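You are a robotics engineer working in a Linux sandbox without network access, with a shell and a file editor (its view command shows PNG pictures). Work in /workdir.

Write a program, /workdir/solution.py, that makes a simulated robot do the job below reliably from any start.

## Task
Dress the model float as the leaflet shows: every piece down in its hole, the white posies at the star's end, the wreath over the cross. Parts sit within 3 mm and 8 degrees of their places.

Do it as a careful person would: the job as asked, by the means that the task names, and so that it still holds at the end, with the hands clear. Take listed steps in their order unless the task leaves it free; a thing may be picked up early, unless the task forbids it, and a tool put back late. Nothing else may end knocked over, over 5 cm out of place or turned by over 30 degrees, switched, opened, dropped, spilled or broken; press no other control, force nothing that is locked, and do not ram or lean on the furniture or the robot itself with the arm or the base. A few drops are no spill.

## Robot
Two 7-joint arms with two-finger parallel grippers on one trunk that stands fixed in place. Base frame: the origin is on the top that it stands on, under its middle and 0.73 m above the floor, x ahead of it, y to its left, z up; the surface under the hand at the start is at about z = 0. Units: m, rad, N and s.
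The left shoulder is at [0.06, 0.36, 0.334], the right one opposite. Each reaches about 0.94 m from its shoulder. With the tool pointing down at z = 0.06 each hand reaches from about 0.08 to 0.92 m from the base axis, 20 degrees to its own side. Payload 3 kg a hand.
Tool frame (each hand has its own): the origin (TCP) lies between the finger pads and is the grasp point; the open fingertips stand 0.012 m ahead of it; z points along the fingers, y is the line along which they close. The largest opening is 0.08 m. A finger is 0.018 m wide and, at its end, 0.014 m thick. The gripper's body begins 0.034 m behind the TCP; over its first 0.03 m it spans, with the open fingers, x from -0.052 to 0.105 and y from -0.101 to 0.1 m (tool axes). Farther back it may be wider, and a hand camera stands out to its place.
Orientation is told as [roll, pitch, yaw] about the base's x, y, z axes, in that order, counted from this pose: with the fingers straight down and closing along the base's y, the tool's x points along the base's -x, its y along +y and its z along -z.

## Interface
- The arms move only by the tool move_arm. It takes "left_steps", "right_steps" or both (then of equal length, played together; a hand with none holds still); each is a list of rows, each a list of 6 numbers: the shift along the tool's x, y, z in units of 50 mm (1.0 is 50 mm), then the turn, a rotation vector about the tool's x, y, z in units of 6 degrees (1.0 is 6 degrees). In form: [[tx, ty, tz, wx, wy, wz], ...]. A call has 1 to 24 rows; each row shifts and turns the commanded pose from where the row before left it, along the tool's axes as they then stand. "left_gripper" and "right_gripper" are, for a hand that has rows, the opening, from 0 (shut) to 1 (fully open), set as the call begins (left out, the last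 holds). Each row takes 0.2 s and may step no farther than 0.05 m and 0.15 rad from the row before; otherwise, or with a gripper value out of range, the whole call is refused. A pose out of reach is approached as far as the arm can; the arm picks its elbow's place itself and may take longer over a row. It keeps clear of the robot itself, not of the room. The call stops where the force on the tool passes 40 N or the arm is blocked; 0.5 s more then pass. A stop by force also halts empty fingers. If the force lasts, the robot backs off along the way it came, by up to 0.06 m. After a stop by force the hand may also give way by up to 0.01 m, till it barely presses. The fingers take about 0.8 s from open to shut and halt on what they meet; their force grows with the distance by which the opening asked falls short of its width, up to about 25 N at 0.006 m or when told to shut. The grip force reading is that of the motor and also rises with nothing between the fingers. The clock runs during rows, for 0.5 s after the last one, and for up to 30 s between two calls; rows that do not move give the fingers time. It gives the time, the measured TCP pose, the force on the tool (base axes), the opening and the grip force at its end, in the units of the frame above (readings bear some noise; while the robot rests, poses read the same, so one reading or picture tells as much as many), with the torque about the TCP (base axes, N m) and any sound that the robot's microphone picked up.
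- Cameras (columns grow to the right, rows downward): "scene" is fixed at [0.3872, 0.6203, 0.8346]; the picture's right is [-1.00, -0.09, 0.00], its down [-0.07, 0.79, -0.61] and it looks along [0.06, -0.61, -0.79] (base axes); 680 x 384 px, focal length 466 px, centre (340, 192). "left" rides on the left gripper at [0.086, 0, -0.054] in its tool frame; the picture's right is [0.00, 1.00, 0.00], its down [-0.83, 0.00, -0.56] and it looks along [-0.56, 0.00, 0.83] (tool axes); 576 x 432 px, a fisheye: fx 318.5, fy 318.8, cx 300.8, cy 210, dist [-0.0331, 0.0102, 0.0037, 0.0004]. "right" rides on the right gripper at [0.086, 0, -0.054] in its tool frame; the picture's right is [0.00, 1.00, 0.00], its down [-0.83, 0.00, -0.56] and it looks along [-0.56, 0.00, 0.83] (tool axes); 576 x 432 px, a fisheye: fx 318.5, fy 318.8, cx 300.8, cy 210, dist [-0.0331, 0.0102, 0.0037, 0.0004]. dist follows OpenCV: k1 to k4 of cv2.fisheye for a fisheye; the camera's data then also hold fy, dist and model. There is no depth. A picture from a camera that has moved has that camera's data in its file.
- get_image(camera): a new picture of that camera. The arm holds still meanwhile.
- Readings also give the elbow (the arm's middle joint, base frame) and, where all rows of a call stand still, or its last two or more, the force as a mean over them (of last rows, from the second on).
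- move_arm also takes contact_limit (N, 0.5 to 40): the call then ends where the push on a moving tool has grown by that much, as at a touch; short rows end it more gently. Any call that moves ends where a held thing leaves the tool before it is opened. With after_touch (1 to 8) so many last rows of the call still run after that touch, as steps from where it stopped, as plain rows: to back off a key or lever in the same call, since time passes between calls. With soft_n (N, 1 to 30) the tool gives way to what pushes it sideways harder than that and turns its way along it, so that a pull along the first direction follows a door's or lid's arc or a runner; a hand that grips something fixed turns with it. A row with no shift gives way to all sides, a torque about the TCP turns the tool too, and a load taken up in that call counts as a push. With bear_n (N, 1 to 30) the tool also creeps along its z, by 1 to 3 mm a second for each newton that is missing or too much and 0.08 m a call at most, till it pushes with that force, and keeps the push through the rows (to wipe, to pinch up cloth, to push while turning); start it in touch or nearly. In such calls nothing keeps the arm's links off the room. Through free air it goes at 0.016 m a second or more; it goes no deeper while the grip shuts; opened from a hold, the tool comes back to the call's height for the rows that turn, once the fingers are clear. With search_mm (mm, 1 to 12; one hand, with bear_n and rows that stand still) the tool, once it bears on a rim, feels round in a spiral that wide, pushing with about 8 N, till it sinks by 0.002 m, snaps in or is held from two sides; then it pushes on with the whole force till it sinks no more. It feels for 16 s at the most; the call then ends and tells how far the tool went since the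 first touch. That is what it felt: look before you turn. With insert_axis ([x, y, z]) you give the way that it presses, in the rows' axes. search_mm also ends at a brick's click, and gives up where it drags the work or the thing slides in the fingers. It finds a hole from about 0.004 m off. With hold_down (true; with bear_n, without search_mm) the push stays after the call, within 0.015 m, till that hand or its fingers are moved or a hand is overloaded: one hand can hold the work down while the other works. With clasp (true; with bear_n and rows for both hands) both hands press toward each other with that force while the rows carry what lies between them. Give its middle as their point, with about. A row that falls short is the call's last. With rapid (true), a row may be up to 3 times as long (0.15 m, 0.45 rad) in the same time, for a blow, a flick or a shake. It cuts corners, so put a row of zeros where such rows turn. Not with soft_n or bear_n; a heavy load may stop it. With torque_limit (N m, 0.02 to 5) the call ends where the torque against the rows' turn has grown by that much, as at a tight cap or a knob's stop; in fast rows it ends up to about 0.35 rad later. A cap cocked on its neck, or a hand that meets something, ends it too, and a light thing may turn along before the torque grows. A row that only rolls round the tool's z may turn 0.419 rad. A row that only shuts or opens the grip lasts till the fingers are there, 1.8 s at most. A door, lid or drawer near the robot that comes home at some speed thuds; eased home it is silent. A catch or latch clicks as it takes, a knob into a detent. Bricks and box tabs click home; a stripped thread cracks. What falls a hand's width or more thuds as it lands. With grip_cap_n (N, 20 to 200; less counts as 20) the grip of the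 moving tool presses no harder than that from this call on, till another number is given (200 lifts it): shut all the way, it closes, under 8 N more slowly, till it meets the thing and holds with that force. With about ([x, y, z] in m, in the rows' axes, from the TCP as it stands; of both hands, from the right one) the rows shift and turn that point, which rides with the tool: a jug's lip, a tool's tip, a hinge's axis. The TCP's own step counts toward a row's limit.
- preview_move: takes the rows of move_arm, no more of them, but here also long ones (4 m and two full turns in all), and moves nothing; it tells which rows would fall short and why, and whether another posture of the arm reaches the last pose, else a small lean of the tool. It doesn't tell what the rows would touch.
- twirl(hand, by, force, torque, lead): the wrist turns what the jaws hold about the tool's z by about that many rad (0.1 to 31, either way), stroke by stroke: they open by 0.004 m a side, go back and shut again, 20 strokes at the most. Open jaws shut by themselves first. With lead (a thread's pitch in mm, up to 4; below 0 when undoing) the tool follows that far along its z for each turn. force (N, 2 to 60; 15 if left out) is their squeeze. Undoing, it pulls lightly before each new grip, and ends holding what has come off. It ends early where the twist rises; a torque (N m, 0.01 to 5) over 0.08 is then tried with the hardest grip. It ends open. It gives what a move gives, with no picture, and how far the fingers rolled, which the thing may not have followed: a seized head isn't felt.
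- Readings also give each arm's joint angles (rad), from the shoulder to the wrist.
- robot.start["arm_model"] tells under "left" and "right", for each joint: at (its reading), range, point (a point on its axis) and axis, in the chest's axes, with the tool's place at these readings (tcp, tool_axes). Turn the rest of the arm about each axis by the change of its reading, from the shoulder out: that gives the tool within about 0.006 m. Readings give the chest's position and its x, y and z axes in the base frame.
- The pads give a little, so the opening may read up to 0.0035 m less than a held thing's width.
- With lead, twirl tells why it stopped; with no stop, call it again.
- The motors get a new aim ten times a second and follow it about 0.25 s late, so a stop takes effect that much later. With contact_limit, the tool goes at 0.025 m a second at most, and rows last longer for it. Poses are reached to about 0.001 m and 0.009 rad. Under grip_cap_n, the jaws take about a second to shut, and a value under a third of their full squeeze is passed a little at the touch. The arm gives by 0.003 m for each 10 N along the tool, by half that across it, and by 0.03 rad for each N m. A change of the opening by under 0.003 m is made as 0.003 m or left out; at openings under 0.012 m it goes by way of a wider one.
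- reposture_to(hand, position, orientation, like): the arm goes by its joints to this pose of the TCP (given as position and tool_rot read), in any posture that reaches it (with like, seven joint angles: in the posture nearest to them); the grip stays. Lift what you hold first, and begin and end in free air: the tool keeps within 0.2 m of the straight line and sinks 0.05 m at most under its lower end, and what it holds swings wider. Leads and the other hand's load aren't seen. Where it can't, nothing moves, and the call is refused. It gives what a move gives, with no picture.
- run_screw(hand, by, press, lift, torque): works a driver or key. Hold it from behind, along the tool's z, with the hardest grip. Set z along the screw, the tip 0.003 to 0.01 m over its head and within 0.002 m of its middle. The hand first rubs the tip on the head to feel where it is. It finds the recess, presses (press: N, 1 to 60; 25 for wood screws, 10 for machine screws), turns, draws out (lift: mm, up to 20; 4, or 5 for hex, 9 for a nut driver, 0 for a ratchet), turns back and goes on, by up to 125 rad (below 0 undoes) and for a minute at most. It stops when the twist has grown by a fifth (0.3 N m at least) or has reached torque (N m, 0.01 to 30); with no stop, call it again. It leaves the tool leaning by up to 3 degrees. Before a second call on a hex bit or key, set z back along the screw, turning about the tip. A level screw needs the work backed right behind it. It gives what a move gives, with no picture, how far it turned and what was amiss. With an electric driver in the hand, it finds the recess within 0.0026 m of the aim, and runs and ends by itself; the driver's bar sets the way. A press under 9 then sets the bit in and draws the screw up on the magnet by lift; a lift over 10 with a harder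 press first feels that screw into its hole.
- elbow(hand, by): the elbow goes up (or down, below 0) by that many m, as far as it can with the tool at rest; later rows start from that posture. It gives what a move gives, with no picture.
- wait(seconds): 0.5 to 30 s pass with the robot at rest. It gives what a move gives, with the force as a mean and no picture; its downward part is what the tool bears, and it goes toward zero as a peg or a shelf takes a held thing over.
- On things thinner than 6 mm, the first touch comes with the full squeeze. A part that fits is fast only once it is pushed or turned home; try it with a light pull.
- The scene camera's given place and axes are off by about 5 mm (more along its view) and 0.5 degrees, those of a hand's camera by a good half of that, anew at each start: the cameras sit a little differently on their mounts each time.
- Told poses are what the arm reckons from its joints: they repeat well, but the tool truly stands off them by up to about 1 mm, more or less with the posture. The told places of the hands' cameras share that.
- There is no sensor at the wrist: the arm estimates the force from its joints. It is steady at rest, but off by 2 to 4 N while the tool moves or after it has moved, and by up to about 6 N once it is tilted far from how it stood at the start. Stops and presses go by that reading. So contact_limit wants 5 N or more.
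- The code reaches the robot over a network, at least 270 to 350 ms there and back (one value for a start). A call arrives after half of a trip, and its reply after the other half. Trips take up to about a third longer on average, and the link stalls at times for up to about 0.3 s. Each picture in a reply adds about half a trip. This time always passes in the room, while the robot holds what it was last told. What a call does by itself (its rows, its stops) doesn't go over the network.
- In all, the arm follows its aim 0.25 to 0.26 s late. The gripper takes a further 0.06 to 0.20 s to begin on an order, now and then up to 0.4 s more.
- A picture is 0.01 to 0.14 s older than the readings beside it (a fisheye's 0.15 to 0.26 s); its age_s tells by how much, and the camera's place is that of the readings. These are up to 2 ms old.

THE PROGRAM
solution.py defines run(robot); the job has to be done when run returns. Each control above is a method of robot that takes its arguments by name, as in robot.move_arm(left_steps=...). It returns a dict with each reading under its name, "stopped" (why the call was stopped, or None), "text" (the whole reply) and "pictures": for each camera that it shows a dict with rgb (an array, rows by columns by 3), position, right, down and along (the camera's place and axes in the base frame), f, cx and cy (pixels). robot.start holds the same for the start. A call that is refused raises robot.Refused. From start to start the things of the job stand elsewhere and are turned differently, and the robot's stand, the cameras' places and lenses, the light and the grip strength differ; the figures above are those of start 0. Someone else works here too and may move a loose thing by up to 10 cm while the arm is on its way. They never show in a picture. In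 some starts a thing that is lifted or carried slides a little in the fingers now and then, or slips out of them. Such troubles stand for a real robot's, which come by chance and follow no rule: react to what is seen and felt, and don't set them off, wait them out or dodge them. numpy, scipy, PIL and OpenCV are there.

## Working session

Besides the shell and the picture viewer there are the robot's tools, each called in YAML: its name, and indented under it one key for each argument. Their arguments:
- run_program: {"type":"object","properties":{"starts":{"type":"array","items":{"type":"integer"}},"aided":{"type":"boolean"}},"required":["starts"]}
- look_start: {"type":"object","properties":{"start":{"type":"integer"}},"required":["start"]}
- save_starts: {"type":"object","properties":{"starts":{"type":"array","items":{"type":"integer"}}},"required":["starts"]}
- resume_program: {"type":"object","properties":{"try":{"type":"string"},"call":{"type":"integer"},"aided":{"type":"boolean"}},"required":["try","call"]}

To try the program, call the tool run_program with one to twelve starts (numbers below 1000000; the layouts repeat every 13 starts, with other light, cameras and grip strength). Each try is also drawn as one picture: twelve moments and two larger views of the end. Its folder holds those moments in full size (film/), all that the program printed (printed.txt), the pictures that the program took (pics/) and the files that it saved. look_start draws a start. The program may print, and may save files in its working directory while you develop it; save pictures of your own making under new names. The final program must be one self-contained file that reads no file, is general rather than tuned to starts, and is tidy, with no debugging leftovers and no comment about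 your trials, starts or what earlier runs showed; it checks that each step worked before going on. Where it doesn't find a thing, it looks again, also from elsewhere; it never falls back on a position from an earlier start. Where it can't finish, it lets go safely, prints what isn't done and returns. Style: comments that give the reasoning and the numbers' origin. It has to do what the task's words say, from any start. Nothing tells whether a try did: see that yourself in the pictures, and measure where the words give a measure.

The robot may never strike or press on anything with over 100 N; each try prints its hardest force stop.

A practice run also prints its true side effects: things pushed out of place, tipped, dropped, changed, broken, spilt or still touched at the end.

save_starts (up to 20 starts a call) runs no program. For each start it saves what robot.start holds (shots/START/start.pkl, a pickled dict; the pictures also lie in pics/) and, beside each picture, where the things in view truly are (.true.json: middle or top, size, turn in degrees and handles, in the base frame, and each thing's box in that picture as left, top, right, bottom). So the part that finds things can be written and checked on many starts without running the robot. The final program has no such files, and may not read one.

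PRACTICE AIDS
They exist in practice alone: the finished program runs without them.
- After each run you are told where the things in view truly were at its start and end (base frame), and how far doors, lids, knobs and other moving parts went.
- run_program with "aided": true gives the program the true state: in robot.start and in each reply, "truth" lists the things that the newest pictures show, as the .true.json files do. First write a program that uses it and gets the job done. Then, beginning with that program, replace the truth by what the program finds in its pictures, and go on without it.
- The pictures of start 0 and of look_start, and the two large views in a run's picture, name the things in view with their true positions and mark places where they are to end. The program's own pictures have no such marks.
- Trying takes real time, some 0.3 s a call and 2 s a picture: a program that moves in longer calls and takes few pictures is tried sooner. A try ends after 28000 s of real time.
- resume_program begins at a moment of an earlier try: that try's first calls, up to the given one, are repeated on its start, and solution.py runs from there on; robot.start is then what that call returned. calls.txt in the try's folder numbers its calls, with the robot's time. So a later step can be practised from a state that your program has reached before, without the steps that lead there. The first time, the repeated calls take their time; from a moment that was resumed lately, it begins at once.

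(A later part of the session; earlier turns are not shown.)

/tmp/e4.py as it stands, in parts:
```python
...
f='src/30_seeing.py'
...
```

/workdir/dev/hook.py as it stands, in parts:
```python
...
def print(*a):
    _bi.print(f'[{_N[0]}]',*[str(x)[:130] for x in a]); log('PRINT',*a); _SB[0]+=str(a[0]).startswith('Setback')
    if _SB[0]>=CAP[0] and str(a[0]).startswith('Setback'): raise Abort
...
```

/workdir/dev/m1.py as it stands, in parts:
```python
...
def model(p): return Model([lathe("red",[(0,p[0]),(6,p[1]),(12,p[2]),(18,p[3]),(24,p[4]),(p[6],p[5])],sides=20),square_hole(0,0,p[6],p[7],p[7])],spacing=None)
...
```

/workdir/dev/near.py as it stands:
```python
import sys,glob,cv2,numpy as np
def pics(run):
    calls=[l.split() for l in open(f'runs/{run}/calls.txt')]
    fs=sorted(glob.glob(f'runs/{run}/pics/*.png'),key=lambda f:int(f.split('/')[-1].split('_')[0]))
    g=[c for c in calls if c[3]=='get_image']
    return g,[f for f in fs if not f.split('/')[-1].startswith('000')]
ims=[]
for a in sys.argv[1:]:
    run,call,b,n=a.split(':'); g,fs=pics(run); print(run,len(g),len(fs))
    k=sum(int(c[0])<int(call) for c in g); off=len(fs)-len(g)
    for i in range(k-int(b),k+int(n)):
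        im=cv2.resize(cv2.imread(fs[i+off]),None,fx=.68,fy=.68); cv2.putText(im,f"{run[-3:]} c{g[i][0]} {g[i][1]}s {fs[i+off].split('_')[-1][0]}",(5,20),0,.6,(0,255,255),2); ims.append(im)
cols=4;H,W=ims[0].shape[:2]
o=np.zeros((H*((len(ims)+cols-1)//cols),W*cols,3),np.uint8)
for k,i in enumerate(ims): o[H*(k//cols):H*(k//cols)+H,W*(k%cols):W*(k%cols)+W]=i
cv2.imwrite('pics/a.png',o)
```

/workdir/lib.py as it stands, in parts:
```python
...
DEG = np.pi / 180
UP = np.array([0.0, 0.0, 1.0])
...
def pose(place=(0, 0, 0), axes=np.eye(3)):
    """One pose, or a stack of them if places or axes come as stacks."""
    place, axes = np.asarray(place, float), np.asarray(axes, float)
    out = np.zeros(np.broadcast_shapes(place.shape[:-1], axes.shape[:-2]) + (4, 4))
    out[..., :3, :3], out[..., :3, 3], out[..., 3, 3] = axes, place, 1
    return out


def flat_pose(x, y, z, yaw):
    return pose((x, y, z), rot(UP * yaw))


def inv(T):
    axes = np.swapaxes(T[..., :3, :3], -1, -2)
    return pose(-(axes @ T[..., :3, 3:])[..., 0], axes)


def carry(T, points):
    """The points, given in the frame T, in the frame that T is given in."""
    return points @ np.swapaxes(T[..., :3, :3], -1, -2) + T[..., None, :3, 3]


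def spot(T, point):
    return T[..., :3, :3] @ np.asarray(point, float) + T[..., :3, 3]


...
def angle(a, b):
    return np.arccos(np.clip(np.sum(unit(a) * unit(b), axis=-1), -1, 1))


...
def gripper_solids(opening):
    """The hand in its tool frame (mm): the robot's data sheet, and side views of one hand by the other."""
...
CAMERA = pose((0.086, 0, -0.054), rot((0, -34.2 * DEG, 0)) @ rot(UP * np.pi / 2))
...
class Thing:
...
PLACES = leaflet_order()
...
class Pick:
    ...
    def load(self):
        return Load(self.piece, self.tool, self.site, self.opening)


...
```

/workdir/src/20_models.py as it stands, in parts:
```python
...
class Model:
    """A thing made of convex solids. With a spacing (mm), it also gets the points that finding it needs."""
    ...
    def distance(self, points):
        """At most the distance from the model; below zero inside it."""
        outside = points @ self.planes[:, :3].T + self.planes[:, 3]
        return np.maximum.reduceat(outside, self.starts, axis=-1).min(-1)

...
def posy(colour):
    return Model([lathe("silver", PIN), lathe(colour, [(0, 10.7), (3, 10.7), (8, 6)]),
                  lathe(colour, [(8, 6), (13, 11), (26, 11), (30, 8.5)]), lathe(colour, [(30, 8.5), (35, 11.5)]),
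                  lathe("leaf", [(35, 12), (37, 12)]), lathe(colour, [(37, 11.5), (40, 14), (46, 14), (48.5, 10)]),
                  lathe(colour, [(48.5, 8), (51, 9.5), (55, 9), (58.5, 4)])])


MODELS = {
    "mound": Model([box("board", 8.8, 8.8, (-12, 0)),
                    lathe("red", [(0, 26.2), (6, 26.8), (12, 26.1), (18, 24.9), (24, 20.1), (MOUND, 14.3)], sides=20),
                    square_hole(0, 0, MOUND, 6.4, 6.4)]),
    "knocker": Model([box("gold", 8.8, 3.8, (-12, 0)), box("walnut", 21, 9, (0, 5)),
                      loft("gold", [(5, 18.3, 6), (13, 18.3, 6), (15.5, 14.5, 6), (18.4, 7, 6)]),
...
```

View /workdir/pics/a.png

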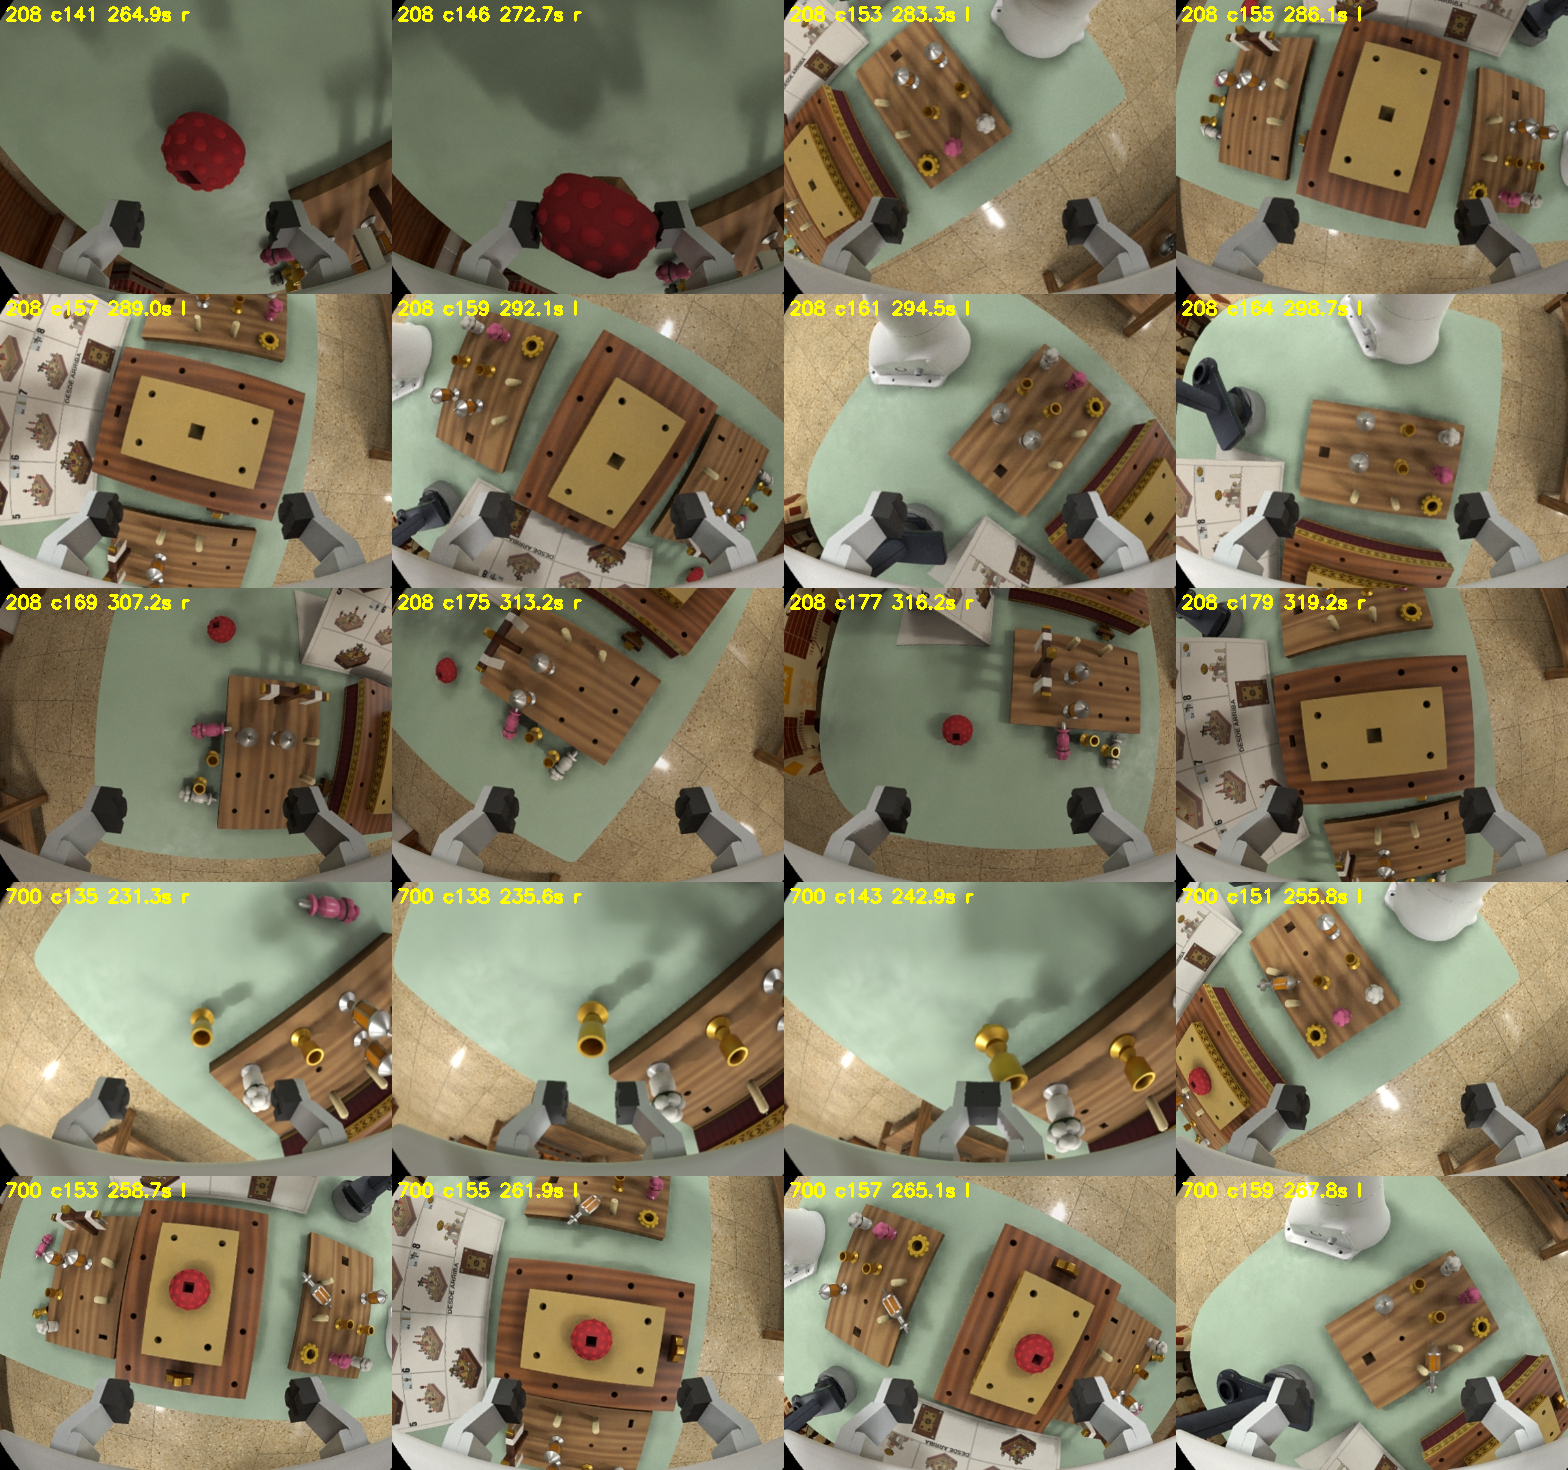

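```bash
cd /workdir && python - <<'EOF'
import glob,re
for run in ('038_start2606','038_start9102'):
    g=[l.split() for l in open(f'runs/{run}/calls.txt') if 'get_image' in l]
    fs=[f for f in sorted(glob.glob(f'runs/{run}/pics/*.png'),key=lambda f:int(f.split('/')[-1].split('_')[0])) if not f.split('/')[-1].startswith('000')]
    s=''.join(f.split('_')[-1][0] for f in fs); print(s)
    import json
    z=[json.load(open(f[:-4]+'.json')) for f in fs]
    print(run,'high views',[g[i][0] for i,j in enumerate(z) if j['position'][2]>.345])
    print('level views',[g[i][0]+s[i] for i,j in enumerate(z) if j['along'][2]>-.45])
EOF
```

```text
llllllrrrrrrrrrlllrrrrrrrrrrrrrrrlllrrrrrrrrrrrrrrrrrrrrrrrrrrllllrrrrrrrrrrrrrrrrrrrrrrrrrrrrrrrrrrrrrrrrrrrrrrrrrrrrrrrrllllllllrrrrrrrrrrrrrrrrrrrrrrrrrrrrrrrrrrrrrrrrrrrrrrrrrrrrllllllrrrrrrlllllllrrrrrrrrrrrrrrrrrrrrrrrrrrrrrrrrrrrrrrrrrrrrrrrrrrrrrrrrllrr
038_start2606 high views ['4', '6', '12', '14', '16', '19', '22', '28', '30', '32', '34', '36', '210', '213', '679', '681', '683', '685', '687', '690', '695', '701', '703', '705', '707', '709', '736', '888', '891', '900', '917', '934', '936', '941', '943']
level views ['404r', '407r', '411r', '414r', '442l', '445l', '448l', '451l', '462r', '513r', '516r', '519r', '522r', '641r', '644r', '648r', '661r', '664r', '668r', '671r']
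llllllrrrrrrrrrlllrrrrrrrrrrrrrrrrrrrrrrrrrrrrrrllllllllrrrrrrrrrrrrrrrrrrrrrrrrrrrrrllllllllrrrrrrrrrrrrrrrrrrrrllllllllrrrrllllllllrrrrrrrrrrrrrrrrrrrrrrrrrrrrrllrrllrrrrrrrrrllllllllrrrrrrrrrrrrllllllrrrrrrrrrrrrrrrrrrrrrrrrrrrrrrrrrrrrrrrrrrrllrr
038_start9102 high views ['5', '7', '13', '15', '17', '20', '23', '29', '31', '33', '35', '37', '159', '404', '408', '454', '457', '594', '599', '606', '612', '614', '617', '621', '736', '738', '744', '746', '752', '755', '758', '764', '770', '772', '778', '780', '863', '895', '907', '910', '912', '917', '919']
level views ['155r', '290r', '292r', '408l', '411l', '417l', '655r', '657l', '660l', '666l']
```

```bash
cd /workdir && python dev/near.py 038_start2606:679:5:3 038_start9102:594:1:11
```

```text
038_start2606 261 261
038_start9102 250 250
```

View /workdir/pics/a.png

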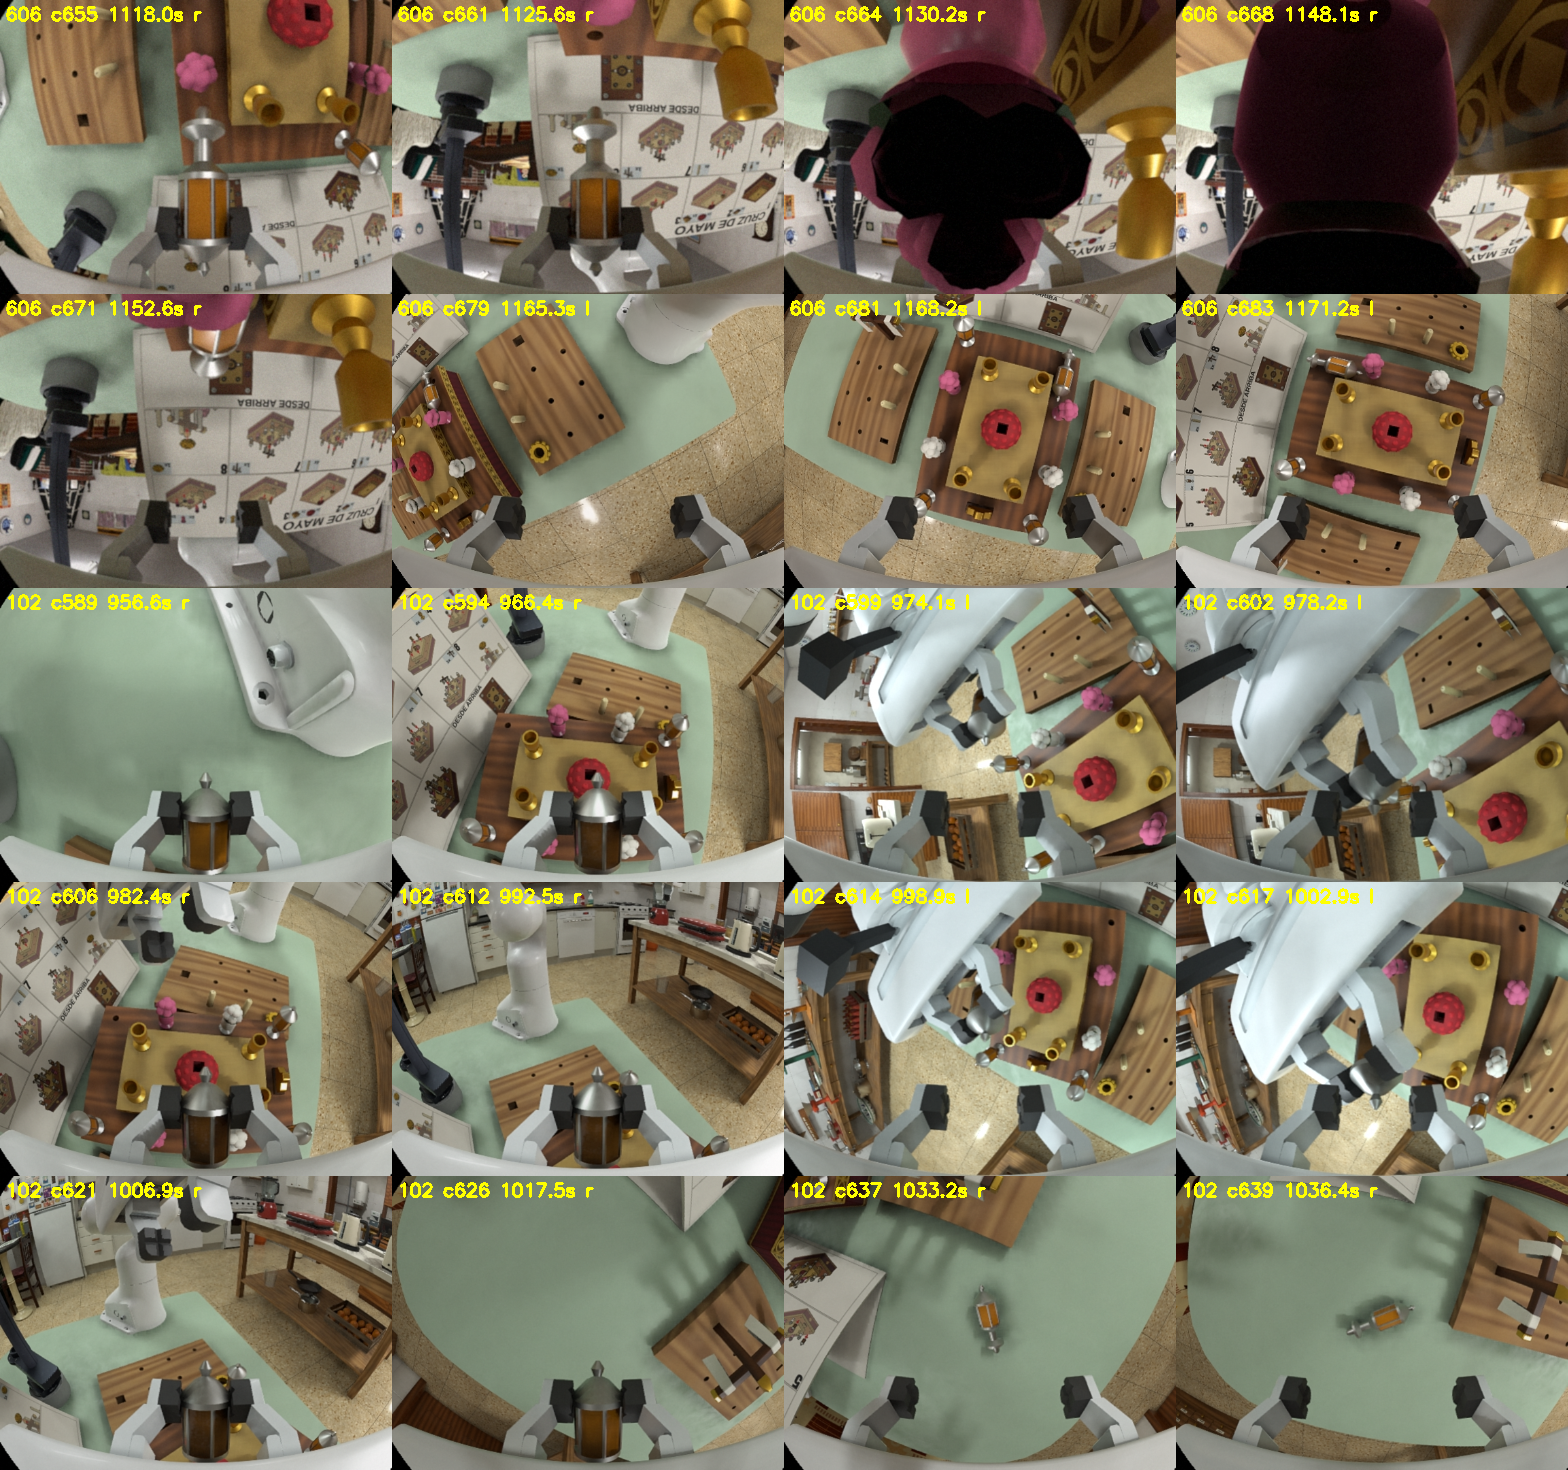

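```bash
cd /workdir && export OMP_NUM_THREADS=1 OPENBLAS_NUM_THREADS=1; grep -n "def gripper_solids" -A32 src/20_models.py; grep -n "CAMERA =" -B2 -A3 src/*.py; grep -n '"lantern":' -A8 src/20_models.py | head -30; cat > dev/y6.py <<'EOF'
from dev.util import *
def cams(run):
    g=[l.split() for l in open(f'runs/{run}/calls.txt') if 'get_image' in l]
    fs=[f for f in sorted(glob.glob(f'runs/{run}/pics/*.png'),key=lambda f:int(f.split('/')[-1].split('_')[0])) if not f.split('/')[-1].startswith('000')]
    return {int(c[0]):f for c,f in zip(g,fs)}
def cam(f):
    j=json.load(open(f[:-4]+'.json')); return pose(j['position'],np.array([j['right'],j['down'],j['along']]).T)
if __name__=='__main__':
    C=cams('038_start2606'); F=flat_pose(.429,.017,0,138*DEG); posy=Thing('pink posy',MODELS['pink posy'],pose((.336,.037,.08)))
    print([((F@p.T)[:3,3]*1e3).round() for p in PLACES if p.kind=='lantern'])
    for c in (632,635,641,644,648,655,661,664,668,671):
        if c not in C: continue
        E=cam(C[c]); T=E@inv(CAMERA)
        print(c,'tool',(T[:3,3]*1e3).round(1),'tilt %.0f'%(angle(T[:3,2],-UP)/DEG),'eye',(E[:3,3]*1e3).round(),'eye-posy %.0f'%(posy.model.distance(spot(inv(posy.T),E[:3,3]))*1e3),'hand-posy %.1f'%(Model(gripper_solids(.03),spacing=None).distance(carry(inv(T)@posy.T,posy.model.cloud)).min()*1e3))
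EOF
python -m dev.y6
```

```text
src/30_seeing.py-22-# The camera in the tool frame, from the data sheet: it leans 34.2 degrees toward the fingers.
src/30_seeing.py-23-# Its axes are the picture's right, its down and its view.
src/30_seeing.py:24:CAMERA = pose((0.086, 0, -0.054), rot((0, -34.2 * DEG, 0)) @ rot(UP * np.pi / 2))
src/30_seeing.py-25-
src/30_seeing.py-26-
src/30_seeing.py-27-class View:
210:    "lantern": Model([lathe("silver", PIN), lathe("silver", [(0, 12), (3, 12), (9, 4.5)]),
211-                      lathe("silver", [(9, 4.5), (20, 4.5)]), lathe("silver", [(20, 4.5), (24.7, 12.8), (27, 12.8)]),
212-                      lathe("amber", [(27, 12.3), (56, 12.3)]), lathe("silver", [(56, 14.2), (61, 14.2), (71, 2.3)]),
213-                      lathe("silver", [(71, 2), (75, 3.2), (79, 0.6)], sides=8)]),
214-    "taper": Model([lathe("wax", [(-14, 4.3), (-12, 6), (43.5, 6), (45.5, 4)])]),
215-    "cross": Model([box("walnut", 6, 6, (-14, 112)), box("walnut", 49, 6, (80, 92)),
216-                    loft("gold", [(111, 6.5, 6.5), (118, 6.5, 6.5), (126, 2, 2)])]
217-                   + [box("gold", (s * 49, s * 54), 6.5, (79.5, 92.5)) for s in (-1, 1)]
218-                   + [box("white", (s * 28, s * 40), 7, (80, 93)) for s in (-1, 1)]
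[array([576.,  56.,  80.]), array([452., 167.,  80.]), array([ 406., -133.,   80.]), array([282., -22.,  80.])]
641 tool [283.2 -22.5 167.6] tilt 60 eye [288.  67. 120.] eye-posy 36 hand-posy 22.7
644 tool [283.6 -22.6 150.7] tilt 60 eye [288.  67. 104.] eye-posy 43 hand-posy 19.4
648 tool [284.1 -21.4 142.1] tilt 60 eye [288.  68.  94.] eye-posy 46 hand-posy 10.2
655 tool [296.3  -9.7 210. ] tilt 9 eye [350.  45. 276.] eye-posy 138 hand-posy 67.2
661 tool [285.1 -19.5 191.2] tilt 45 eye [353.  52. 168.] eye-posy 35 hand-posy 19.9
664 tool [286.2 -19.2 150.1] tilt 45 eye [354.  53. 127.] eye-posy 10 hand-posy 10.2
668 tool [283.3 -24.2 135.1] tilt 46 eye [351.  47. 110.] eye-posy 6 hand-posy 1.1
671 tool [282.3 -23.4 185.3] tilt 46 eye [350.  48. 160.] eye-posy 26 hand-posy 12.7
```

```bash
cd /workdir && ls && cmp solution.py bak/solution_run038.py && echo same && diff -rq src bak/src_run038; wc -l solution.py src/*.py; cat build.sh
```

```text
bak
build.sh
dev
lib.py
log.txt
pics
runs
shots
show_truth.py
solution.py
src
start0
same
  2594 solution.py
    96 src/10_geometry.py
   224 src/20_models.py
   238 src/30_seeing.py
   133 src/45_clearance.py
   206 src/47_finding.py
   288 src/48_scene.py
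   240 src/50_arms.py
   561 src/60_plans.py
   608 src/70_job.py
  5188 total
#!/bin/bash
cd /workdir; cat src/[0-9]*.py > lib.py
if [ "$1" = final ]; then cp lib.py solution.py; elif [ -n "$1" ]; then cat lib.py dev/hook.py > solution.py; [ -f "$1" ] && cat "$1" >> solution.py; fi; true
```

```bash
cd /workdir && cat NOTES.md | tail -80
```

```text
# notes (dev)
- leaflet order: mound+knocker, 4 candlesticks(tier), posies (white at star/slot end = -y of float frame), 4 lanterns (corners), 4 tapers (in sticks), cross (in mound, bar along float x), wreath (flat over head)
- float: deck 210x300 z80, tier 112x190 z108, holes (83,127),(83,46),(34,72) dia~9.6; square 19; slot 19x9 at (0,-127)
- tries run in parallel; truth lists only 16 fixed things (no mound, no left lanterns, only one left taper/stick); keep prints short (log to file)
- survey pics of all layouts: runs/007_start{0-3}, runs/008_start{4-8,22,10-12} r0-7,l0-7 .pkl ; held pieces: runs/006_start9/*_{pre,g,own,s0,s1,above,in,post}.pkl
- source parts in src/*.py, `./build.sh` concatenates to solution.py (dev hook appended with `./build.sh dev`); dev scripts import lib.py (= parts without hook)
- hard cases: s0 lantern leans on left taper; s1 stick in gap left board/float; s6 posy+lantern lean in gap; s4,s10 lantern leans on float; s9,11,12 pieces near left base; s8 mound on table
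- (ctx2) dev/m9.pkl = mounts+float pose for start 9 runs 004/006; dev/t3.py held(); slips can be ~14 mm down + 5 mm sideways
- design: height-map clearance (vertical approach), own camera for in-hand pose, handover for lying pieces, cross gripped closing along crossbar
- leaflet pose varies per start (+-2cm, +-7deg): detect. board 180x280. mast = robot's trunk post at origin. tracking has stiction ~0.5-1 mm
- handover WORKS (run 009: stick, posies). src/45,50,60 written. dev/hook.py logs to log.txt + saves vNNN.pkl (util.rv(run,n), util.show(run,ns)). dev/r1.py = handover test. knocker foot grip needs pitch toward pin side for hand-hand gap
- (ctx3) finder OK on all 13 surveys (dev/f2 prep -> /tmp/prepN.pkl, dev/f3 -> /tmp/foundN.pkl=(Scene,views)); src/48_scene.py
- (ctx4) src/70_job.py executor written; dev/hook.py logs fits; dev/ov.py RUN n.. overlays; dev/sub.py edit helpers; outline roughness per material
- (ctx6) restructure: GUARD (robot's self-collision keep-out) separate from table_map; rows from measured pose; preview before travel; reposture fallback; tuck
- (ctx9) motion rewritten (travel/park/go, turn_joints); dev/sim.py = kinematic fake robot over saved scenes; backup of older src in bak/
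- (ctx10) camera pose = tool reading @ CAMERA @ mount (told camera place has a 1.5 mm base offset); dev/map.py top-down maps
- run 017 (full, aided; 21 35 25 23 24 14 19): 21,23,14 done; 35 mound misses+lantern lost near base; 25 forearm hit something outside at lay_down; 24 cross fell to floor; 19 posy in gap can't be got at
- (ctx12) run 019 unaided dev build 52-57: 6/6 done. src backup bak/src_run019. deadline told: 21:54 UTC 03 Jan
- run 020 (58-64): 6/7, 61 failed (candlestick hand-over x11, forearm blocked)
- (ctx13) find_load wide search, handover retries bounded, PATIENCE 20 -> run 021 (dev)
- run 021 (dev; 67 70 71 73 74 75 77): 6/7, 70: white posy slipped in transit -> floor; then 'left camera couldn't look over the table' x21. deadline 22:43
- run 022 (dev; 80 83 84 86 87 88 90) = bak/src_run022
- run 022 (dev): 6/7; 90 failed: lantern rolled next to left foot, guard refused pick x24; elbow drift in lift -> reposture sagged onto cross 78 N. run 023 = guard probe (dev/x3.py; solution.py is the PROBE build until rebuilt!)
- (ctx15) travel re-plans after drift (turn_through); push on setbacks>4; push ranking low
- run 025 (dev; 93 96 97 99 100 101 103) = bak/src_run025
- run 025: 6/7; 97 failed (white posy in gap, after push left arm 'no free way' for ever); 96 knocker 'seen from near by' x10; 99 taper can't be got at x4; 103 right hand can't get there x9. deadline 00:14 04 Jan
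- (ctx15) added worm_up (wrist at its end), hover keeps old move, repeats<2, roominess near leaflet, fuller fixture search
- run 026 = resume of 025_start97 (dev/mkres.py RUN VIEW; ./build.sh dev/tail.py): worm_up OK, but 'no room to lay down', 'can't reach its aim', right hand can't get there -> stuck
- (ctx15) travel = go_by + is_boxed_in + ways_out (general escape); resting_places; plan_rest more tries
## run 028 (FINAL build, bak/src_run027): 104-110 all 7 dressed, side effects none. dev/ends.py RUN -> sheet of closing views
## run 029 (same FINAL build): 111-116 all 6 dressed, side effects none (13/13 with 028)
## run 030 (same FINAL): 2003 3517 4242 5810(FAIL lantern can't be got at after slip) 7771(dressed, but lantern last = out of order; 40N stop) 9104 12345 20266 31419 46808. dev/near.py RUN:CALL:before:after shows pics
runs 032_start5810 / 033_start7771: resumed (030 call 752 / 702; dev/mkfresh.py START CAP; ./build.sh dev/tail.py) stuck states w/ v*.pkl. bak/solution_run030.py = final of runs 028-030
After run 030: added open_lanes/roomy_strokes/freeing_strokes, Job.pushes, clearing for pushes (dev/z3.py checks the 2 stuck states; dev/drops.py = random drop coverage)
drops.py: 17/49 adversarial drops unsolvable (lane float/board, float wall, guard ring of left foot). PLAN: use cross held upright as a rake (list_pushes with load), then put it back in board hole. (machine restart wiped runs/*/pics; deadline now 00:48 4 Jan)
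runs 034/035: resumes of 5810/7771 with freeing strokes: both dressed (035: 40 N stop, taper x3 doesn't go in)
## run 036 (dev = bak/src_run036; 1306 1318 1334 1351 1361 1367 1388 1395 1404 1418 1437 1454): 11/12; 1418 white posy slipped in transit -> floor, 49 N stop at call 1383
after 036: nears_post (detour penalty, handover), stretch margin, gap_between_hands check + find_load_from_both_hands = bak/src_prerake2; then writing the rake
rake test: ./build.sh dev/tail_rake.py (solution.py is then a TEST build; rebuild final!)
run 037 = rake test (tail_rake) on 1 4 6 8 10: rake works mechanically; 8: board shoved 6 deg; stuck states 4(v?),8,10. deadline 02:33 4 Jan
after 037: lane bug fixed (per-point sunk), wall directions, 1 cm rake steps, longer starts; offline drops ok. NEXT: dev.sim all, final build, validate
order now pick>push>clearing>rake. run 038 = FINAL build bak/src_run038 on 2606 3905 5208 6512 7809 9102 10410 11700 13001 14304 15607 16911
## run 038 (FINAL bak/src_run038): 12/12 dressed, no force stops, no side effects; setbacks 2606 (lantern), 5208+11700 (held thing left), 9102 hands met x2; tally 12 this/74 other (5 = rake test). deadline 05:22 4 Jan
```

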